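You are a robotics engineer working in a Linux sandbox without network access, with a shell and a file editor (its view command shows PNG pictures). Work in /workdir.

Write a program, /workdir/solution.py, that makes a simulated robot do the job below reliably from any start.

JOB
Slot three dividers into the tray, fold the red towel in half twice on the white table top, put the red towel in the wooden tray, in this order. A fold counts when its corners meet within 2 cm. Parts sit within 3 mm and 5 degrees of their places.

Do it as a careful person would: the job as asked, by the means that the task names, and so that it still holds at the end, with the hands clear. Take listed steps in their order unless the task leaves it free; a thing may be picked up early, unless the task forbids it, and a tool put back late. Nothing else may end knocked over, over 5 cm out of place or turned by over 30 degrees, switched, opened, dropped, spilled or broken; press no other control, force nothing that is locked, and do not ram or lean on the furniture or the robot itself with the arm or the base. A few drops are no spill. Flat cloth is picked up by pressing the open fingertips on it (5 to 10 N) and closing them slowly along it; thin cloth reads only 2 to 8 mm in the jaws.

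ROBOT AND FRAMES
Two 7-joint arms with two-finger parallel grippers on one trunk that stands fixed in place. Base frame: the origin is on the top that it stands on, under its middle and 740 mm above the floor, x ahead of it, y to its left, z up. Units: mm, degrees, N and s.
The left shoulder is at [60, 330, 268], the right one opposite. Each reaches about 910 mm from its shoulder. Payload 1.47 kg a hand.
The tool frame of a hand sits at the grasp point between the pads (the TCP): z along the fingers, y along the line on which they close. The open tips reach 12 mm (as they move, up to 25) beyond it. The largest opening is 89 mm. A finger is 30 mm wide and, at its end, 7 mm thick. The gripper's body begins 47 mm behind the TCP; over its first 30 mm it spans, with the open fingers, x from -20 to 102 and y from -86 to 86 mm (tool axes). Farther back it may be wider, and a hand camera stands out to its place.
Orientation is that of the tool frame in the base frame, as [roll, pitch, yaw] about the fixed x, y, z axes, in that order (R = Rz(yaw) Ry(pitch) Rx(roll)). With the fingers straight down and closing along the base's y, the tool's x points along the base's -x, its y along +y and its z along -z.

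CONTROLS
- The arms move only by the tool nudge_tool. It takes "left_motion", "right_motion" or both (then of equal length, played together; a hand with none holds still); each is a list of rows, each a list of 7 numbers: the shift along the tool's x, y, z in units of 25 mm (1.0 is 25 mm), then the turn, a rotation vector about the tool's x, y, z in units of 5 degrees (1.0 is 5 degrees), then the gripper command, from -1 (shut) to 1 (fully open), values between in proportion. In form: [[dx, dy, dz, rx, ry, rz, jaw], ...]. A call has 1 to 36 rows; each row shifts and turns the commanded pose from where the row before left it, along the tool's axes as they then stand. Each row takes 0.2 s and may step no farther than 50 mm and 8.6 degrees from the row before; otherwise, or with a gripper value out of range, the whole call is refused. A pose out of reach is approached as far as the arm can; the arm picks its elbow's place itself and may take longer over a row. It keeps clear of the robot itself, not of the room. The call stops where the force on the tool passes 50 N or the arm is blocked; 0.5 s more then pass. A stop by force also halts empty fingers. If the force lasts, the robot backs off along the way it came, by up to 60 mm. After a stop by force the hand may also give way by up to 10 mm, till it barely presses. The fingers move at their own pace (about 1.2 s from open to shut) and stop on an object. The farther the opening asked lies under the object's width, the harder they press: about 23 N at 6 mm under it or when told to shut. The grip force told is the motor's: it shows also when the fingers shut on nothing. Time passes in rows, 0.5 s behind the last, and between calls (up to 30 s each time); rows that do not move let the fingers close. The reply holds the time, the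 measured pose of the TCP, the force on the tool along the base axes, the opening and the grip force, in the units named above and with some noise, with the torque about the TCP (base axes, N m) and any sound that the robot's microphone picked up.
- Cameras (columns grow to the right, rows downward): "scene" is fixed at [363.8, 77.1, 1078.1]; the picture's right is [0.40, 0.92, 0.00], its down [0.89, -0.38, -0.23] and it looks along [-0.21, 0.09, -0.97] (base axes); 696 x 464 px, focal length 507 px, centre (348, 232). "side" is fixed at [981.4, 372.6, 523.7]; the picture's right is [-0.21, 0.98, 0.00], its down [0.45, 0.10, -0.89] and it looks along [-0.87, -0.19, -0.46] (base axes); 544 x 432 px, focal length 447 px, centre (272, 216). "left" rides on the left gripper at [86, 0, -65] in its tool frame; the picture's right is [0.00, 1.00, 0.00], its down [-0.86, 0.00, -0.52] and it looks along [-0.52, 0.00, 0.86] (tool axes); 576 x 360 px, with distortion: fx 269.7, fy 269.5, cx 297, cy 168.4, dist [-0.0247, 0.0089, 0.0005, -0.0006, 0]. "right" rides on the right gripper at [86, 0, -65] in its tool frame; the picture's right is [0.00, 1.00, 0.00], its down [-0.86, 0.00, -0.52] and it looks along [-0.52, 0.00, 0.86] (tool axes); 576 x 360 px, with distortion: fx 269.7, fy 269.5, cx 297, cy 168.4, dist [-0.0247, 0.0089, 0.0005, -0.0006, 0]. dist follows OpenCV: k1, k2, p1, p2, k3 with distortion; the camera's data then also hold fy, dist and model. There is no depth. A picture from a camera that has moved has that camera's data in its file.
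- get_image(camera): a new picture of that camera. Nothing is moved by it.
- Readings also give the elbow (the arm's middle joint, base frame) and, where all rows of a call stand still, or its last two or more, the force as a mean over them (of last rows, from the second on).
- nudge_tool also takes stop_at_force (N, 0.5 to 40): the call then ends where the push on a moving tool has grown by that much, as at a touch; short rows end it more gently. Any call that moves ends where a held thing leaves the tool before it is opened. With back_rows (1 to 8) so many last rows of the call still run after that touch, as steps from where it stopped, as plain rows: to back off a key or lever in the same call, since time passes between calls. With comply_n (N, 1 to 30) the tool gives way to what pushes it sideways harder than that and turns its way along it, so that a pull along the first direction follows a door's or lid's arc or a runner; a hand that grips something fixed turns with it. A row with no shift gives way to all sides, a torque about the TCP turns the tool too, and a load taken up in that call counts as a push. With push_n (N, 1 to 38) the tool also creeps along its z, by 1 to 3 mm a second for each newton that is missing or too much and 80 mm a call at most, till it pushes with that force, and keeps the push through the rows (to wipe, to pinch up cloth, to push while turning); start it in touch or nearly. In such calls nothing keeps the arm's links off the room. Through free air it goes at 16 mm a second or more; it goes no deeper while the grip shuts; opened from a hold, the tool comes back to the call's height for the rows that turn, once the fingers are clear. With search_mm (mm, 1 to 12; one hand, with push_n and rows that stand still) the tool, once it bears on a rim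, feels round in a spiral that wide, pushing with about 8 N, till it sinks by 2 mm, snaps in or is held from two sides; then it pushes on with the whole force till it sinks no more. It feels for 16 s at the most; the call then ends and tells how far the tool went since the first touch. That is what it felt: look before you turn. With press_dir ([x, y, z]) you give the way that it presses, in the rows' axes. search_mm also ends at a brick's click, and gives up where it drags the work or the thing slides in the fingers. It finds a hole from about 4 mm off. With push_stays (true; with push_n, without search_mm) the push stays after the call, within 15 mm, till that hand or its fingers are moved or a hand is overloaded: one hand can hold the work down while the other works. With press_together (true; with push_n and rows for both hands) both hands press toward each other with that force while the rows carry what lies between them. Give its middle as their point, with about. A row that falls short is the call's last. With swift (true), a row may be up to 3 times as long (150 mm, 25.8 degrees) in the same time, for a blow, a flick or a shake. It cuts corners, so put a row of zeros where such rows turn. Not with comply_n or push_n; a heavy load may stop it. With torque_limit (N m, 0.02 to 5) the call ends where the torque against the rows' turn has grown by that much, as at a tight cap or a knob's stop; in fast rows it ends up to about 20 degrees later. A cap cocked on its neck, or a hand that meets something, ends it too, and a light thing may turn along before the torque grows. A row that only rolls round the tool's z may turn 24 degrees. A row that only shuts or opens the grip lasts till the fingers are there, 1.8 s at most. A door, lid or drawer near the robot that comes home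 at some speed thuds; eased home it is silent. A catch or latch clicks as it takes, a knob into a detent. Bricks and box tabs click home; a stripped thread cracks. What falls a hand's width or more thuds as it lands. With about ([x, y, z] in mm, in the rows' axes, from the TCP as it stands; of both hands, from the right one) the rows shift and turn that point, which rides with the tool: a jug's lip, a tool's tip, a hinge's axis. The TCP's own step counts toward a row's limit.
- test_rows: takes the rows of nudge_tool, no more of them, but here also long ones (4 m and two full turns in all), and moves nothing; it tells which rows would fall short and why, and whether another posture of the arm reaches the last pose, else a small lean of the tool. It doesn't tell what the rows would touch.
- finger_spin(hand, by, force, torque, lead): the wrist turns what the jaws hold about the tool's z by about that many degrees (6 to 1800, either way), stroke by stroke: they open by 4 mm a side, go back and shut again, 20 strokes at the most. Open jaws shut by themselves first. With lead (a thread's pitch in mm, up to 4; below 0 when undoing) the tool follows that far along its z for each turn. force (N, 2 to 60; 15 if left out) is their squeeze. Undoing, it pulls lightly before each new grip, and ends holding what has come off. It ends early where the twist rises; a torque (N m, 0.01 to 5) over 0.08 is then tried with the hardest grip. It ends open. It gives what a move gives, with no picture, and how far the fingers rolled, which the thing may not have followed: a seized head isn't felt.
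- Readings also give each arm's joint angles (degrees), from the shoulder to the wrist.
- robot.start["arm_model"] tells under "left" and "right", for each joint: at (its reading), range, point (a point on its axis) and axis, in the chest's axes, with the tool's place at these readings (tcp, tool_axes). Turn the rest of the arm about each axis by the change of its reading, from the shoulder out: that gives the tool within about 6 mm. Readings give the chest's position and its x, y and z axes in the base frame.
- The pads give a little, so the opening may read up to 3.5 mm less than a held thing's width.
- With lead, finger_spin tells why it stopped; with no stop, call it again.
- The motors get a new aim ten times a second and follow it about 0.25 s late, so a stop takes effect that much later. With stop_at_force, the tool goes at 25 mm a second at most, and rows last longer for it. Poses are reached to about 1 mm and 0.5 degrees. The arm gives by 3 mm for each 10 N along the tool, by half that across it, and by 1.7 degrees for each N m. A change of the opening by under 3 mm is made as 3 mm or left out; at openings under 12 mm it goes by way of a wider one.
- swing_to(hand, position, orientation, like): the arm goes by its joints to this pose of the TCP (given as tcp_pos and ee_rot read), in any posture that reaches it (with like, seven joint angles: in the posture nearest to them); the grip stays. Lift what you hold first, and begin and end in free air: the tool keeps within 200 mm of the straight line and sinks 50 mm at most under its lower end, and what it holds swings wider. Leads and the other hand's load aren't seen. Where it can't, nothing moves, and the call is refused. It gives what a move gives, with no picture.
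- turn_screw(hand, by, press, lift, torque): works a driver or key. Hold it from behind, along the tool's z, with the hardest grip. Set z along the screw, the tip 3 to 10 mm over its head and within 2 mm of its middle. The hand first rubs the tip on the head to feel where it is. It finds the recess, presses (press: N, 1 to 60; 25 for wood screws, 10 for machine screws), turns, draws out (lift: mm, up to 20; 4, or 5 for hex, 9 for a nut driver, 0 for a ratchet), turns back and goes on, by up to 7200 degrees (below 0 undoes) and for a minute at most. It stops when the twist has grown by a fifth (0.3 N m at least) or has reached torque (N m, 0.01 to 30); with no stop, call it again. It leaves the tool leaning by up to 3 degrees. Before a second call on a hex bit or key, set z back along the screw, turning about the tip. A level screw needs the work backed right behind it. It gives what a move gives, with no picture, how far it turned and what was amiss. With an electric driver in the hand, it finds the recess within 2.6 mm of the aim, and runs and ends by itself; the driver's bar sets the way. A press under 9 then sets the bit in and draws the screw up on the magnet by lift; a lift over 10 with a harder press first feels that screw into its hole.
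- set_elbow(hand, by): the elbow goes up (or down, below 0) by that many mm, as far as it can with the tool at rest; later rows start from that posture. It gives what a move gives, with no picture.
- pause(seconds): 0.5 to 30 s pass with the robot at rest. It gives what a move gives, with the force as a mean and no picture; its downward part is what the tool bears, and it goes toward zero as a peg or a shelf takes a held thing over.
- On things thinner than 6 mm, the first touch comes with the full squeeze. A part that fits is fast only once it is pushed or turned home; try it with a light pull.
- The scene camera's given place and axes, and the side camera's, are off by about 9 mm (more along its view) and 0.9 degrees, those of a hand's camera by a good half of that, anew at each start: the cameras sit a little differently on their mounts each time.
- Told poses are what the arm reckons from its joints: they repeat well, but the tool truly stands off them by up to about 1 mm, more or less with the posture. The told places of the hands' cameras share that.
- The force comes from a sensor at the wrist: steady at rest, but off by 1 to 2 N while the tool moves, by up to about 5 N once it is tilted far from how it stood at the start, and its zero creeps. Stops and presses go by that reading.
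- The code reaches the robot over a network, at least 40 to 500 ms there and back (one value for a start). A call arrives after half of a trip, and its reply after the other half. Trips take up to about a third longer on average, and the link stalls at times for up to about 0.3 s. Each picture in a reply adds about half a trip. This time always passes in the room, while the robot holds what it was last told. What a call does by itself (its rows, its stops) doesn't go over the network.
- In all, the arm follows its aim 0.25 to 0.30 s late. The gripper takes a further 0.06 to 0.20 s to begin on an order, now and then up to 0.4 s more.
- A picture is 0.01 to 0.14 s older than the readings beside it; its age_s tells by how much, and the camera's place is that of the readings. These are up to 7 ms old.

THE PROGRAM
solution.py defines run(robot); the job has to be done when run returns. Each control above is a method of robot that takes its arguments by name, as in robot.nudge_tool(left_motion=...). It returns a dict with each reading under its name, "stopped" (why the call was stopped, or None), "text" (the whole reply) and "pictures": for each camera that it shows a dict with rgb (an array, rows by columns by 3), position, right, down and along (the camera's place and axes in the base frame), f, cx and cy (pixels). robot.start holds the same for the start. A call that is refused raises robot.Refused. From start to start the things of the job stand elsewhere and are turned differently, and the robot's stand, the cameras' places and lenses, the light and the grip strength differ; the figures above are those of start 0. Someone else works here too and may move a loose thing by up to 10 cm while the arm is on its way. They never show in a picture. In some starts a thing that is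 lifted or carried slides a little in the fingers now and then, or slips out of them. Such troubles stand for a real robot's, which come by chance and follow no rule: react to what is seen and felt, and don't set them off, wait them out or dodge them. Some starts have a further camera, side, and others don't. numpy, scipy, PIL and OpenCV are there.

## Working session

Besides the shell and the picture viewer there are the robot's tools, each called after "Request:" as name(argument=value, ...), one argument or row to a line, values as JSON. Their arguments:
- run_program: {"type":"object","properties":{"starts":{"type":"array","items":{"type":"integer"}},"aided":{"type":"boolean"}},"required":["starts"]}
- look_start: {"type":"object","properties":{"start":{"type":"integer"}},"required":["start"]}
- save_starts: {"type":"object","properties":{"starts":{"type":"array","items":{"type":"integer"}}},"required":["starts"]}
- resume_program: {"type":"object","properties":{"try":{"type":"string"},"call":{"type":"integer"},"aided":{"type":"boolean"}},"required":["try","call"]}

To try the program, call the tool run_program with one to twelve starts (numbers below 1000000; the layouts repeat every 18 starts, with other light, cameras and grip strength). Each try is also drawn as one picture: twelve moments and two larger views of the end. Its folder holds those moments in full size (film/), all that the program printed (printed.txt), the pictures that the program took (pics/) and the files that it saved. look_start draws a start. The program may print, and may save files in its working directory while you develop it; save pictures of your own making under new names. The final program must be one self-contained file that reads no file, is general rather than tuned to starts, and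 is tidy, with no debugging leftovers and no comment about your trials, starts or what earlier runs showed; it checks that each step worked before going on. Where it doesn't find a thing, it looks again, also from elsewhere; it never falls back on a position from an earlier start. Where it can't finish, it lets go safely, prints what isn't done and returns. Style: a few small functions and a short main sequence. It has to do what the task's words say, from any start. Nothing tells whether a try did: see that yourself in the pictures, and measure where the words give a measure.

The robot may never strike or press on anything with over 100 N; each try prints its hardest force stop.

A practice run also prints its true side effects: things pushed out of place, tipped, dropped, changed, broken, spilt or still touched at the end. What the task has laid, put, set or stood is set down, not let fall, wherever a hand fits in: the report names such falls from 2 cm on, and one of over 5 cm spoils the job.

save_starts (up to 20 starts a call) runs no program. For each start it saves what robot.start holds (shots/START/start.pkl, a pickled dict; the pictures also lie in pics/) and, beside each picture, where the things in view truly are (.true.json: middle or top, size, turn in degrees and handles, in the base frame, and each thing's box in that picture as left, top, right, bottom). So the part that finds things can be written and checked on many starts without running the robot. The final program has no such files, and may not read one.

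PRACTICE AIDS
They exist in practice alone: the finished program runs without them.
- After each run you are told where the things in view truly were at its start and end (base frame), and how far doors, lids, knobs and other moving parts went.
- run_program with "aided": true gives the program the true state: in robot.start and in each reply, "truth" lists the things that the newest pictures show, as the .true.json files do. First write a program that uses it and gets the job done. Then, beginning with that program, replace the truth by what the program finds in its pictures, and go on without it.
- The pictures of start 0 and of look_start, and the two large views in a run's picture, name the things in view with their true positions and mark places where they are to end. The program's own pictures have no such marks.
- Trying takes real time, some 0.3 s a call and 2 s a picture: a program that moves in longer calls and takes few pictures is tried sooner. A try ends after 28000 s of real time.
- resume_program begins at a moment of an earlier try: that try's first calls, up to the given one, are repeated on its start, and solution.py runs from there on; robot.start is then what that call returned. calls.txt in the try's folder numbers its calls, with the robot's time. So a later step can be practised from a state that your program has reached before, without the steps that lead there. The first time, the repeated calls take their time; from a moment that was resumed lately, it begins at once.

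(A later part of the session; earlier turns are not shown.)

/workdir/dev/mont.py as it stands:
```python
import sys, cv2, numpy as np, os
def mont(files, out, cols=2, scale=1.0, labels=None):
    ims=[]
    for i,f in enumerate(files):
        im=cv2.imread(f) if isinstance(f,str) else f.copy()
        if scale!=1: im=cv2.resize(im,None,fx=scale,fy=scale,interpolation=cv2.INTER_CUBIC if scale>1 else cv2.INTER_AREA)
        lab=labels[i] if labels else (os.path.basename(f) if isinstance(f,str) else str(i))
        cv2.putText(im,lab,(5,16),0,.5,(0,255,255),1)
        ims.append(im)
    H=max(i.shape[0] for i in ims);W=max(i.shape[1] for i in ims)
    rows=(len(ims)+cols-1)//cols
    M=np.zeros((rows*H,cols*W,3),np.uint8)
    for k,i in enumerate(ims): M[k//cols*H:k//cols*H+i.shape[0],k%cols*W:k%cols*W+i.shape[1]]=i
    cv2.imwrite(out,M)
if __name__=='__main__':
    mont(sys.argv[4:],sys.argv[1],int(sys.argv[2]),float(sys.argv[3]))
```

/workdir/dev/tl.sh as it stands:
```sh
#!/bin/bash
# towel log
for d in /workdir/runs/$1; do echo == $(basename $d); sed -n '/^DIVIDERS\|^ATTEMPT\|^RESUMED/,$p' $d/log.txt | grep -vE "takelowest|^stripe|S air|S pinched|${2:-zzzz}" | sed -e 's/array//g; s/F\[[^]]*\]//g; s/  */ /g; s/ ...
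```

```bash
cd /workdir; ls runs | tail -20; cat dev/sv.py; cat dev/base.py; cat dev/dbg.py; cat dev/x17.py; dev/tl.sh '094*' 'xxx' 200 | head -100
```

```text
075_start8
076_start8
077_start8
078_start8
079_start8
080_start8
081_start8
082_start8
083_start8
084_start12
085_start8
086_start8
087_start8
088_start8
089_start8
090_start8
091_start8
092_start8
093_start0
094_start10
# raw snaps: sv.py runs cols pats scale
exec(open('/workdir/dev/base.py').read())
cols=int(sys.argv[2]); sc=float(sys.argv[4]) if len(sys.argv)>4 else 1
ims=[];labs=[]
for f in files(sys.argv[1],sys.argv[3]):
    s,pic=load(f); C=own(s); im=pic.data['rgb'][:,:,::-1]; k=sc*(.78 if 'scene' in f else 1)
    im=cv2.resize(np.clip(im*(200/np.percentile(im,90)),0,255).astype(np.uint8),None,fx=k,fy=k,interpolation=cv2.INTER_AREA)
    if C is not None:
        for i,(u,v) in enumerate((pic.project(C)*k).clip(-999,2999).astype(int).tolist()):
            cv2.circle(im,(u,v),2,(0,255,0),-1); cv2.putText(im,str(i),(u+5,v),0,.5,(255,0,0),1)
    ims.append(im); labs.append(f.split('/')[-2].split('_start')[1]+' '+f.split('/')[-1][5:-4])
mont(ims,'/workdir/view/a.png',cols,1,labs)
import sys,pickle,glob,time,os
sys.path.insert(0,'/workdir/dev')
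exec(''.join(open(f'/workdir/dev/{n}.py').read() for n in ('lib1','cam','tv','dv')))
LOG=[]
def log(*a): LOG.append(' '.join(map(str,a)))
from mont import mont
np.set_printoptions(precision=1,suppress=True,linewidth=200)
_M={}
def mount_of(st,h):
    if (st,h) not in _M: _M[st,h]=find_mount([pickle.load(open(f'/workdir/shots/{st}/start.pkl','rb'))['pictures'][h]])[0]
    return _M[st,h]
def load(f):
    S=pickle.load(open(f,'rb')); h=list(S['pictures'])[0]; p=S['pictures'][h]
    if h not in HANDS: return S,Picture({'dist':np.zeros(5),'fy':p['f'],**p},np.array(p['position']),np.array([p['right'],p['down'],p['along']]))
    if 'place' in S: return S,Picture(p,*S['place'])
    m=mount_of(int(f.split('/')[-2].split('start')[1]),h)
    R=np.array([p['right'],p['down'],p['along']]).T@LENS_AXES
    tcp=np.array(S[h+'_tcp_pos']) if h+'_tcp_pos' in S else p['position']-R@LENS_AT
    return S,Picture(p,tcp+R@(LENS_AT+m[:3]),LENS_AXES@turn(m[3:]).T@R.T)
def own(S):
    T=[t for t in S.get('truth',[]) if t['name']=='red towel']
    return np.array(T[0]['own_corners']) if T else None
def ortho(pic,c,S,res=1.,z=2.,ang=0):
    s=np.arange(-S/2,S/2,res); g=grid(s,s)@turn([0,0,ang])[:2,:2].T
    uv=pic.project(lifted(g+c[:2],z)).astype(np.float32); rgb=pic.data['rgb']
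    return np.clip(cv2.remap(np.ascontiguousarray(rgb[:,:,::-1]),uv[...,0],uv[...,1],cv2.INTER_LINEAR)*(210/np.percentile(rgb,90)),0,255).astype(np.uint8)
def files(runs,pats):
    return [f for r in runs.split(',') for d in sorted(glob.glob('/workdir/runs/'+r)) for f in sorted(glob.glob(d+'/snap_*')) if any(p in f.split('/')[-1] for p in pats.split(','))]


import pickle, json, time, sys
np.set_printoptions(precision=1, suppress=True, linewidth=200)
_LOG = open('log.txt', 'w'); _N = [0]; _C = [0]
np.set_printoptions(legacy='1.25')
def log(*a): print(*a, file=_LOG, flush=True)
def things(rig, name): return [t for t in getattr(rig, 'truth', []) if t['name'] == name]
def tw(rig, tag=''):
    t = things(rig, 'red towel')
    log('  T', tag, 't', rig.state['t'], 'call', _C[0], t and (np.array(t[0]['own_corners']).astype(int).tolist(), t[0]['lies_open'], t[0]['top_z'], 'spread', int(np.linalg.norm(np.array(t[0]['own_corners'])[:, None] - t[0]['own_corners'], axis=2).max())))
_picture = Rig.picture
def _saved(rig, hand, tag=None):
    pic = _picture(rig, hand); _N[0] += 1
    f = sys._getframe(1)
    while f.f_code.co_name in ('look', 'view', 'survey', '<dictcomp>', '<listcomp>'): f = f.f_back
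    tag = tag or f.f_code.co_name.replace('_', '')
    pickle.dump({**rig.state, 'pictures': {hand: pic.data}, 'truth': getattr(rig, 'truth', []), 'place': (pic.position, pic.axes)}, open(f'snap_{_N[0]:03d}_{hand}_{tag}.pkl', 'wb'))
    log('  P', _N[0], tag, 'call', _C[0]) if any(k in tag for k in ('tray', 'divider', 'lookouts')) else tw(rig, f'#{_N[0]} {tag}')
    return pic
Rig.picture = _saved
def show(rig, tag=''):
    log('  S', tag, 't', rig.state['t'], 'call', _C[0], *[f"| {h[0]} {rig.pose(h).round().astype(int)} F{rig.state[h+'_wrist_force']} w{rig.state[h+'_gripper_width']}" for h in HANDS], (rig.state['stopped'] or '')[:60])
def resumed(robot):
    g = Rig(robot); start = int(__import__('os').getcwd().split('start')[-1])
    S0 = pickle.load(open(f'/workdir/shots/{start}/start.pkl', 'rb'))
    robot.start['arm_model'] = S0['arm_model']
    g.mount = {h: find_mount([S0['pictures'][h]])[0] for h in HANDS}
    g.jaw = {h: (0 if g.read(h, 'grasp_force') > 5 else float(g.read(h, 'gripper_width'))) for h in HANDS}
    return g
_call = Rig.call
def _logged(self, name, **args):
    _C[0] += 1
    r = _call(self, name, **args)
    if 'truth' in r: self.truth = r['truth']
    for h in HANDS:
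        if h + '_elbow' in r and r[h + '_elbow'][0] < -160: log('ELBOW', name, h, r[h + '_elbow'], [int(v) for v in r[h + '_joint angles']])
    if r.get('stopped') and 'as was asked' not in r['stopped']: log('STOP', r.get('t'), r['stopped'][:150])
    for line in r.get('text', '').split('\n'):
        if ('short' in line or 'out of reach' in line) and name != 'get_image': log('SHORT', r.get('t'), line[:200])
    return r
Rig.call = _logged
def truth(g, tag):
    r = g.call('get_image', camera='scene'); _N[0] += 1
    pickle.dump({**g.state, **r}, open(f'snap_{_N[0]:03d}_scene_{tag}.pkl', 'wb'))
    tw(g, f'#{_N[0]} {tag}'); t = things(g, 'red towel')
    return np.array(t[0]['own_corners']) if t else None
def guarded(f):
    def run(robot):
        try: f(robot)
        except Exception:
            import traceback; log(traceback.format_exc()[-1500:]); print('crashed')
    return run
START = int(__import__('os').getcwd().split('start')[-1]) if 'start' in __import__('os').getcwd() else -1
def variant():
    n = json.load(open('/workdir/dev/var.json')); json.dump(n + 1, open('/workdir/dev/var.json', 'w')); log('VARIANT', n)
    return n
def dv(rig, hand=None):
    for t in things(rig, 'tray divider') + [t for t in things(rig, 'wooden tray') if 'centre' in t]:
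        if hand and t['name'] == 'tray divider' and t['centre'][2] < 60: continue
        log('   true', t['name'][:4], t['centre'], t['yaw'], t['tilt'], hand and t['name'] == 'tray divider' and rig.axes(hand).T @ (t['centre'] - rig.read(hand, 'tcp_pos')) or '' if False else (rig.axes(hand).T @ (t['centre'] - rig.read(hand, 'tcp_pos')) if hand else ''))
@guarded
def run(robot):
    rig = Rig(robot); rig.truth = robot.start.get('truth', [])
    rig.calibrate()
    tray = slot_dividers(rig, find_tray(rig)); log('DIVIDERS', rig.state['t'], _C[0])
    side = int(np.sign(tray.middle[1]))
    for attempt in range(2):
        log('ATTEMPT', attempt, rig.state['t'], _C[0])
        try:
            packet = fold_towel(rig, side); log('FOLDED', packet, _C[0])
            tray = inspect_tray(rig, tray)[0]
            stow_towel(rig, tray, *packet); log('STOWED')
            break
        except Setback as e:
            log('SETBACK', e); truth(rig, 'setback')
    for hand in HANDS: rig.park(hand)
== 094_start10
DIVIDERS 133.9 78
ATTEMPT 0 133.9 78
 T #16 findtowel c 84 ([[328,141,1],[240,188,23],[83,20,1],[293,-11,3]],0.27,66.0,'spread',273)
 S heap c 89 | l [241 80 52 -54 0 0] w2.4  
lowest (([370.6,12.1,435.2]),[57.88,54.25,41.32])
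lowest (([283.2,-4. ,423.7]),[25.72,10.28,30.90])
length 266.29
lowest (([334.1,20. ,155.8]),[41.56,29.61,6.42])
length 534.19
 T #28 freecorner c 137 ([[399,199,1],[259,415,120],[410,83,1],[261,-127,130]],0.35,143.0,'spread',542)
 T #29 freecorner c 138 ([[399,199,1],[259,415,121],[410,83,1],[261,-127,130]],0.35,143.0,'spread',542)
free {'left': Corner(point=([395.8,202. ]),inward=-179.05,name=0,flaw=0.72,gap=5.29),'right': Corner(point=([370.8,134.4]),inward=-97.18,name=3,flaw=2.23,gap=12.22)}
 T #30 takeedge c 144 ([[415,205,1],[259,415,121],[405,87,1],[108,-47,1]],0.51,144.0,'spread',500)
corner Corner(point=([414.4,205.8]),inward=170.68,name=0,flaw=0.96,gap=1.47)
 S closed c 149 | l [260 402 130 85 0 0] w2.0 | r [379 207 27 -55 0 0] w2.8 
names {'right': 0,'left': 1}
 S taut 276 c 157 | l [351 288 481 85 0 0] w2.0 | r [350 12 480 -85 0 0] w2.4 
 T #31 curtain c 160 ([[559,-5,427],[551,299,454],[457,317,94],[567,22,59]],0.1,474.0,'spread',482)
 T #32 firstfold c 169 ([[215,2,3],[123,283,48],[388,327,1],[460,62,-88]],0.65,48.0,'spread',425)
front 468.0 -0.32
ends {'left': ([237.8,266. ]),'right': ([287.7,37.6])} 12.32 278.78
SETBACK the towel did not lie flat
 T #33 setback c 170 ([[215,2,3],[123,283,48],[388,327,1],[460,62,-88]],0.65,48.0,'spread',425)
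ATTEMPT 1 297.0 170
 T #34 findtowel c 175 ([[215,2,3],[123,283,48],[388,327,1],[460,62,-88]],0.65,48.0,'spread',425)
 S heap c 180 | l [290 149 52 -38 0 0] w0.0  
 S heap c 183 | l [290 150 42 -38 0 0] w0.0  
 S closed c 188 | l [292 149 26 -38 0 0] w2.4  
lowest (([374.1,76.2,406.5]),[42.26,50.93,55.55])
lowest (([348.2,46.7,400.1]),[53.68,46.98,31.58])
length 289.93
lowest (([308.2,22.4,151. ]),[39.65,38.91,32.90])
length 538.97
 T #46 freecorner c 237 ([[258,412,115],[328,216,1],[261,-128,125],[404,60,1]],0.31,148.0,'spread',540)
 T #47 freecorner c 238 ([[258,412,115],[328,216,1],[261,-128,125],[404,60,1]],0.31,148.0,'spread',540)
free {'left': Corner(point=([351.1,198.8]),inward=-177.54,name=3,flaw=2.34,gap=35.70),'right': Corner(point=([401.4,58.6]),inward=172.11,name=3,flaw=0.75,gap=4.42)}
 T #48 takeedge c 244 ([[302,362,1],[332,207,1],[261,-128,125],[405,55,1]],0.37,136.0,'spread',507)
corner Corner(point=([404.3,52.9]),inward=177.89,name=3,flaw=0.60,gap=1.69)
 S closed c 249 | l [370 60 26 43 0 0] w4.0 | r [ 261 -122 130 -85 0 0] w1.6 
names {'left': 3,'right': 2}
 S taut 252 c 253 | l [349 276 480 85 0 0] w2.0 | r [349 24 479 -85 0 0] w1.6 
 T #49 curtain c 256 ([[527,337,54],[467,65,63],[552,22,456],[567,291,427]],0.09,468.0,'spread',511)
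 T #50 firstfold c 265 ([[462,319,-106],[446,23,-74],[109,73,14],[220,290,2]],0.59,35.0,'spread',446)
front 458.0 -0.41
 T #51 frontend c 267 ([[462,319,-106],[446,23,-74],[109,73,14],[220,290,2]],0.59,35.0,'spread',446)
seeming 69.0
ends {'left': ([338.1,291. ]),'right': ([315.3,76.5])} -6.07 260.76
SETBACK the towel did not lie flat
 T #52 setback c 268 ([[462,319,-106],[446,23,-74],[109,73,14],[220,290,2]],0.59,35.0,'spread',446)
```

```bash
cd /workdir; ls runs/094*; ls runs/094*/pics | head -200 | tr '\n' ' '; echo; ls runs/093*/pics | tr '\n' ' '
```

```text
calls.txt
film
film.png
log.txt
pics
printed.txt
snap_001_left_findtray.pkl
snap_002_left_findtray.pkl
snap_003_left_inspecttray.pkl
snap_004_left_lookouts.pkl
snap_005_left_locatedivider.pkl
snap_006_left_insertdivider.pkl
snap_007_left_inspecttray.pkl
snap_008_left_lookouts.pkl
snap_009_left_locatedivider.pkl
snap_010_left_insertdivider.pkl
snap_011_left_inspecttray.pkl
snap_012_left_lookouts.pkl
snap_013_left_locatedivider.pkl
snap_014_left_insertdivider.pkl
snap_015_left_inspecttray.pkl
snap_016_left_findtowel.pkl
snap_017_right_takelowest.pkl
snap_018_right_takelowest.pkl
snap_019_right_takelowest.pkl
snap_020_right_takelowest.pkl
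snap_021_right_takelowest.pkl
snap_022_right_takelowest.pkl
snap_023_right_takelowest.pkl
snap_024_left_takelowest.pkl
snap_025_left_takelowest.pkl
snap_026_left_takelowest.pkl
snap_027_left_takelowest.pkl
snap_028_left_freecorner.pkl
snap_029_right_freecorner.pkl
snap_030_right_takeedge.pkl
snap_031_scene_curtain.pkl
snap_032_left_firstfold.pkl
snap_033_scene_setback.pkl
snap_034_left_findtowel.pkl
snap_035_right_takelowest.pkl
snap_036_right_takelowest.pkl
snap_037_right_takelowest.pkl
snap_038_right_takelowest.pkl
snap_039_right_takelowest.pkl
snap_040_right_takelowest.pkl
snap_041_right_takelowest.pkl
snap_042_left_takelowest.pkl
snap_043_left_takelowest.pkl
snap_044_left_takelowest.pkl
snap_045_left_takelowest.pkl
snap_046_left_freecorner.pkl
snap_047_right_freecorner.pkl
snap_048_left_takeedge.pkl
snap_049_scene_curtain.pkl
snap_050_left_firstfold.pkl
snap_051_left_frontend.pkl
snap_052_scene_setback.pkl
solution.py
000_left.json 000_left.png 000_right.json 000_right.png 000_scene.json 000_scene.png 000_side.json 000_side.png 002_left.json 002_left.png 006_right.json 006_right.png 008_left.json 008_left.png 011_left.json 011_left.png 014_left.json 014_left.png 018_left.json 018_left.png 021_left.json 021_left.png 032_left.json 032_left.png 042_left.json 042_left.png 046_left.json 046_left.png 049_left.json 049_left.png 060_left.json 060_left.png 071_left.json 071_left.png 075_left.json 075_left.png 077_left.json 077_left.png 089_left.json 089_left.png 098_left.json 098_left.png 106_left.json 106_left.png 119_right.json 119_right.png 121_right.json 121_right.png 123_right.json 123_right.png 125_right.json 125_right.png 130_right.json 130_right.png 132_right.json 132_right.png 134_right.json 134_right.png 150_left.json 150_left.png 152_left.json 152_left.png 154_left.json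 154_left.png 156_left.json 156_left.png 167_left.json 167_left.png 168_right.json 168_right.png 174_right.json 174_right.png 192_scene.json 192_scene.png 202_left.json 202_left.png 203_scene.json 203_scene.png 208_left.json 208_left.png 230_right.json 230_right.png 232_right.json 232_right.png 234_right.json 234_right.png 236_right.json 236_right.png 241_right.json 241_right.png 243_right.json 243_right.png 245_right.json 245_right.png 259_left.json 259_left.png 261_left.json 261_left.png 263_left.json 263_left.png 266_left.json 266_left.png 276_left.json 276_left.png 277_right.json 277_right.png 283_left.json 283_left.png 296_scene.json 296_scene.png 305_left.json 305_left.png 307_left.json 307_left.png 308_scene.json 308_scene.png 
000_left.json 000_left.png 000_right.json 000_right.png 000_scene.json 000_scene.png 000_side.json 000_side.png 002_left.json 002_left.png 006_right.json 006_right.png 008_left.json 008_left.png 011_left.json 011_left.png 015_left.json 015_left.png 019_left.json 019_left.png 021_left.json 021_left.png 033_left.json 033_left.png 044_left.json 044_left.png 048_left.json 048_left.png 050_left.json 050_left.png 062_left.json 062_left.png 073_left.json 073_left.png 077_left.json 077_left.png 079_left.json 079_left.png 091_left.json 091_left.png 100_left.json 100_left.png 107_left.json 107_left.png 121_right.json 121_right.png 123_right.json 123_right.png 125_right.json 125_right.png 127_right.json 127_right.png 143_left.json 143_left.png 145_left.json 145_left.png 147_left.json 147_left.png 149_left.json 149_left.png 169_left.json 169_left.png 170_right.json 170_right.png 176_right.json 176_right.png 192_scene.json 192_scene.png 194_scene.json 194_scene.png 198_scene.json 198_scene.png 208_left.json 208_left.png 209_scene.json 209_scene.png 214_left.json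 214_left.png 236_right.json 236_right.png 238_right.json 238_right.png 240_right.json 240_right.png 242_right.json 242_right.png 247_right.json 247_right.png 249_right.json 249_right.png 251_right.json 251_right.png 265_left.json 265_left.png 267_left.json 267_left.png 270_left.json 270_left.png 272_left.json 272_left.png 292_left.json 292_left.png 293_right.json 293_right.png 299_left.json 299_left.png 316_scene.json 316_scene.png 318_scene.json 318_scene.png 322_scene.json 322_scene.png 331_left.json 331_left.png 332_scene.json 332_scene.png 
```

```bash
cd /workdir/dev; python sv.py '093*,094*' 3 'firstfold,setback,curtain' 1
```

```text
(no output)
```

View /workdir/view/a.png

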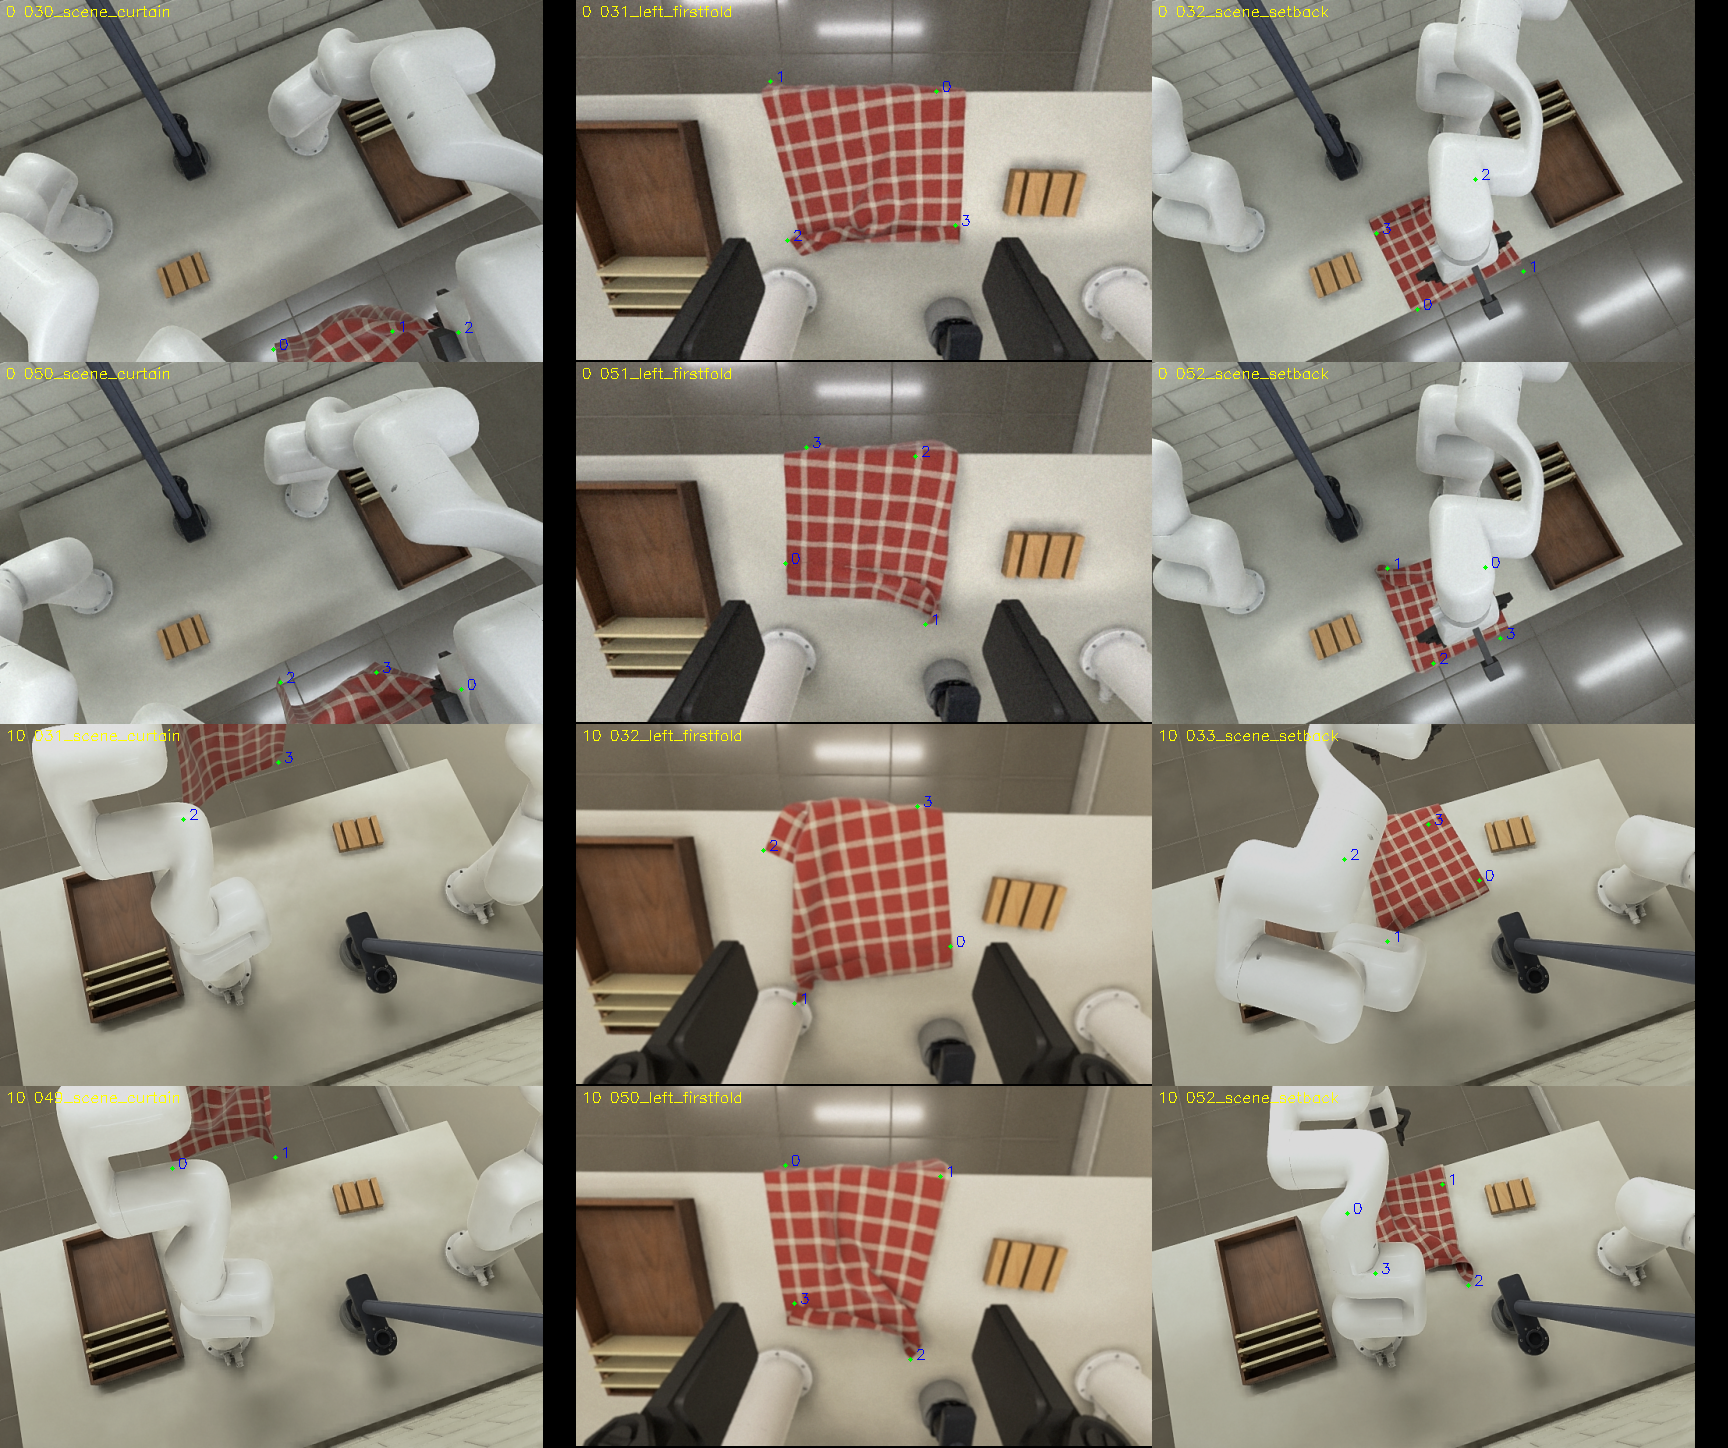

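```bash
cd /workdir/dev; ls ../runs/*/snap*takeedge* | wc -l;  ls ../runs/*/snap*takeedge* | tr '\n' ' '; python sv.py '03*,04*,05*,06*,07*,08*,09*' 4 'takeedge' .8
```

```text
9
../runs/053_start11/snap_038_left_takeedge.pkl ../runs/053_start11/snap_069_left_takeedge.pkl ../runs/053_start12/snap_017_left_takeedge.pkl ../runs/053_start3/snap_017_left_takeedge.pkl ../runs/084_start12/snap_032_right_takeedge.pkl ../runs/093_start0/snap_027_right_takeedge.pkl ../runs/093_start0/snap_047_left_takeedge.pkl ../runs/094_start10/snap_030_right_takeedge.pkl ../runs/094_start10/snap_048_left_takeedge.pkl 
```

View /workdir/view/a.png

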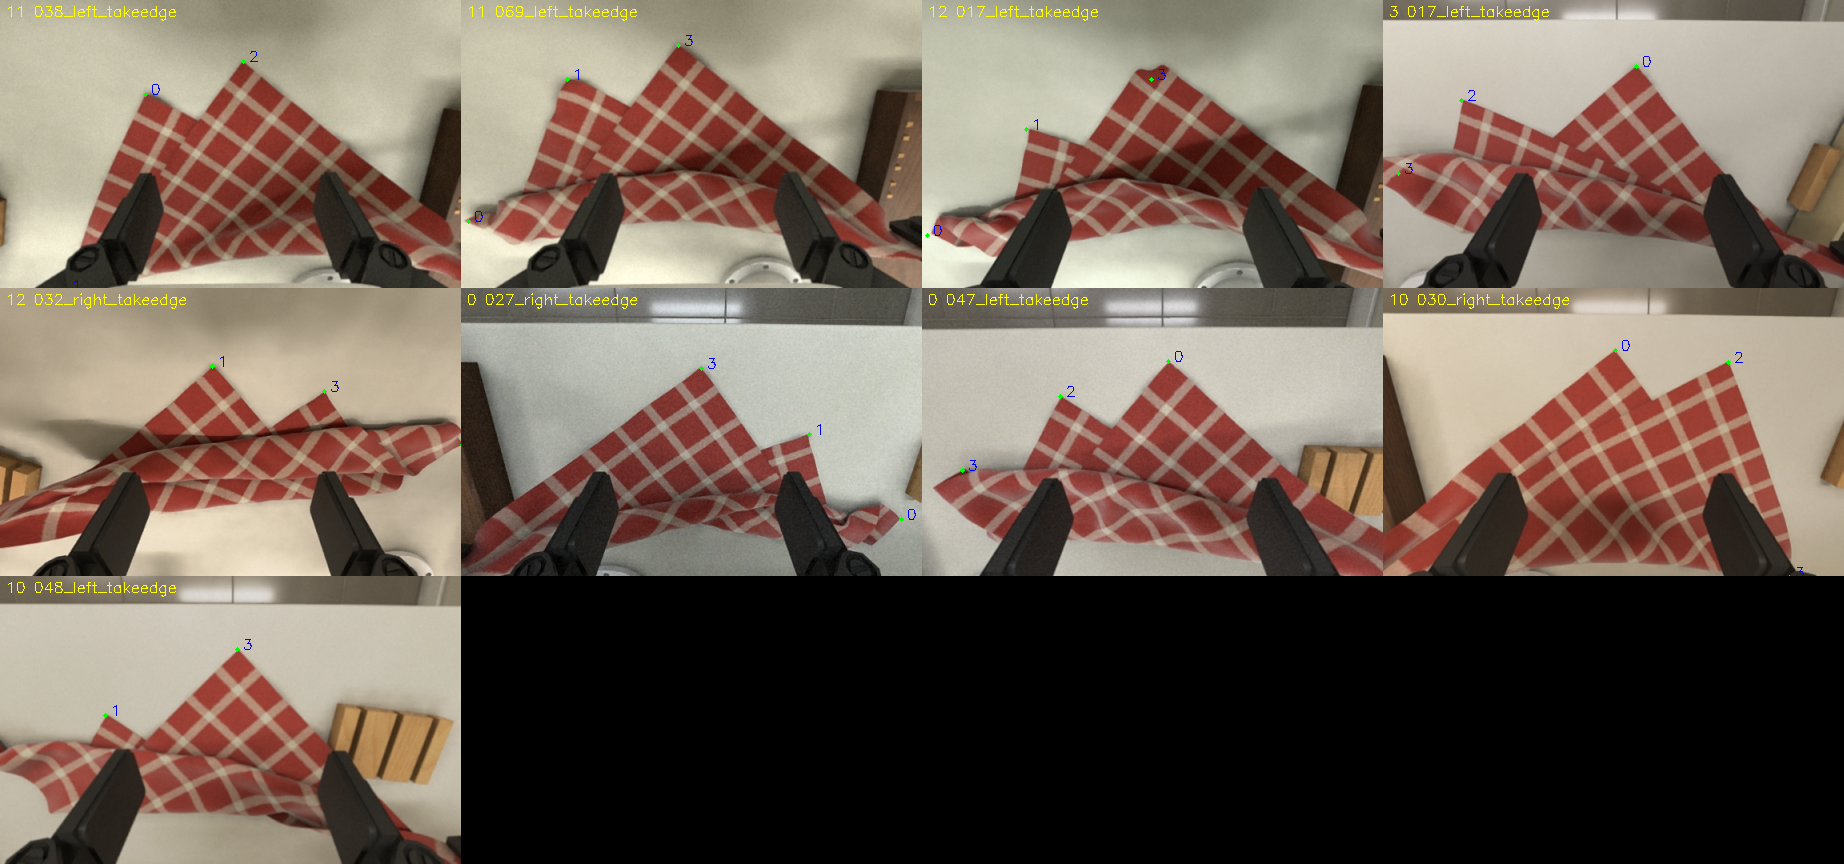

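```bash
cd /workdir; sed -n 125,142p runs/094_start10/calls.txt | cut -c1-150; cat dev/ed.py; cat dev/x18.py; cat dev/mk.sh; cat dev/tl.sh
```

```text
125 217.1 s swing_to
126 217.2 s get_image
127 218.6 s swing_to
128 218.7 s get_image
129 220.5 s nudge_tool
130 222.0 s nudge_tool
131 224.3 s nudge_tool
132 225.4 s nudge_tool
133 230.5 s nudge_tool
134 234.0 s nudge_tool
135 238.3 s nudge_tool
136 239.8 s nudge_tool
137 239.9 s get_image
138 240.3 s get_image
139 242.8 s nudge_tool
140 244.7 s nudge_tool
141 246.1 s nudge_tool
142 247.7 s nudge_tool
class Ed:
    def __init__(s,n): s.f=f'/workdir/dev/{n}.py'; s.s=open(s.f).read()
    def rep(s,a,b):
        assert s.s.count(a)==1,(s.s.count(a),a); s.s=s.s.replace(a,b)
    def between(s,a,b,new):
        i=s.s.index(a); j=s.s.index(b,i) if b else len(s.s); s.s=s.s[:i]+new+s.s[j:]
    def save(s): open(s.f,'w').write(s.s)
@guarded
def run(robot):
    rig = resumed(robot); v = variant(); side = 1; hand = 'left'
    tray = Tray(np.array([222., 550.]), 180.); place = np.array([274., 550.]); ahead = 0
    rig.jaw['right'] = rig.read('right', 'gripper_width')
    pic, centre, heading, size = see_packet(rig, hand, np.array([320, 150]), 6)
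    span, out, r0, r1, force, off, last = VARS[v]
    log('VAR', VARS[v])
    u = unit(heading); spot = centre - (size[0] / 2 + out - span / 2) * u + off * side * unit(heading + 90)
    def at(z, roll): return [*spot, z, heading + 90, 0, -roll]
    rig.jaw[hand] = span
    rig.swing(hand, at(120, r0)); rig.move({hand: at(48, r0)}, 25); rig.move({hand: at(8, r0)}, 4, stop_at_force=4)
    rig.grip({hand: span}, 4, push_n=force)
    rig.grip({hand: 0}, 13, u * (span / 2 - 4), r0 - r1, push_n=force); show(rig, 'closed')
    p = rig.pose(hand)
    rig.move({hand: [*p[:2], 48, p[3]]}, 8); show(rig, 'pinched')
    def at(x, z):
        return {hand: [*(place + quadrant(ahead) @ [x, off * side]), z, ahead + 90 * side]}
    front = (tray.middle - place) @ unit(ahead) + 230
    carry(rig, [{hand: [*(spot + x * u), z, heading + 90 * side]} for x, z in ((50, 130), (140, 250))])
    truth(rig, 'hanging')
    carry(rig, [{hand: [place[0] + front, 300 * side, 280, 90 * side]}, at(front, 280), at(front, 220)], 20)
    carry(rig, [at(last + 130, 165), at(last + 55, 100), at(last, 48)], 12)
    truth(rig, 'laid')
    rig.grip({hand: 50}, 6, -u * 20)
    rig.move(at(last - 20, 130), 14)
    pic, centre, heading, size = see_packet(rig, hand, place, 12, 90 * side)
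VARS = [(56, -10, 0, 0, 10, 0, -40), (64, 8, 2, 4, 10, 0, -55), (56, -10, 0, 0, 10, 20, -40)]
#!/bin/bash
cd /workdir; cat dev/lib1.py dev/cam.py dev/tv.py dev/dv.py dev/dbg.py $(for f in "$@"; do echo dev/$f.py; done) > solution.py; python3 -m py_compile solution.py && python3 -m pyflakes solution.py 2>/dev/null | grep undefined
#!/bin/bash
# towel log
for d in /workdir/runs/$1; do echo == $(basename $d); sed -n '/^DIVIDERS\|^ATTEMPT\|^RESUMED/,$p' $d/log.txt | grep -vE "takelowest|^stripe|S air|S pinched|${2:-zzzz}" | sed -e 's/array//g; s/F\[[^]]*\]//g; s/  */ /g; s/\([0-9]\.[0-9][0-9]\)[0-9]*/\1/g; s/, /,/g' | sed "s, t [0-9.]* call, c,; s,| [lr] \[ *320.-*480.400[^w]*w[0-9.]*,," | cut -c1-${3:-150}; done
```

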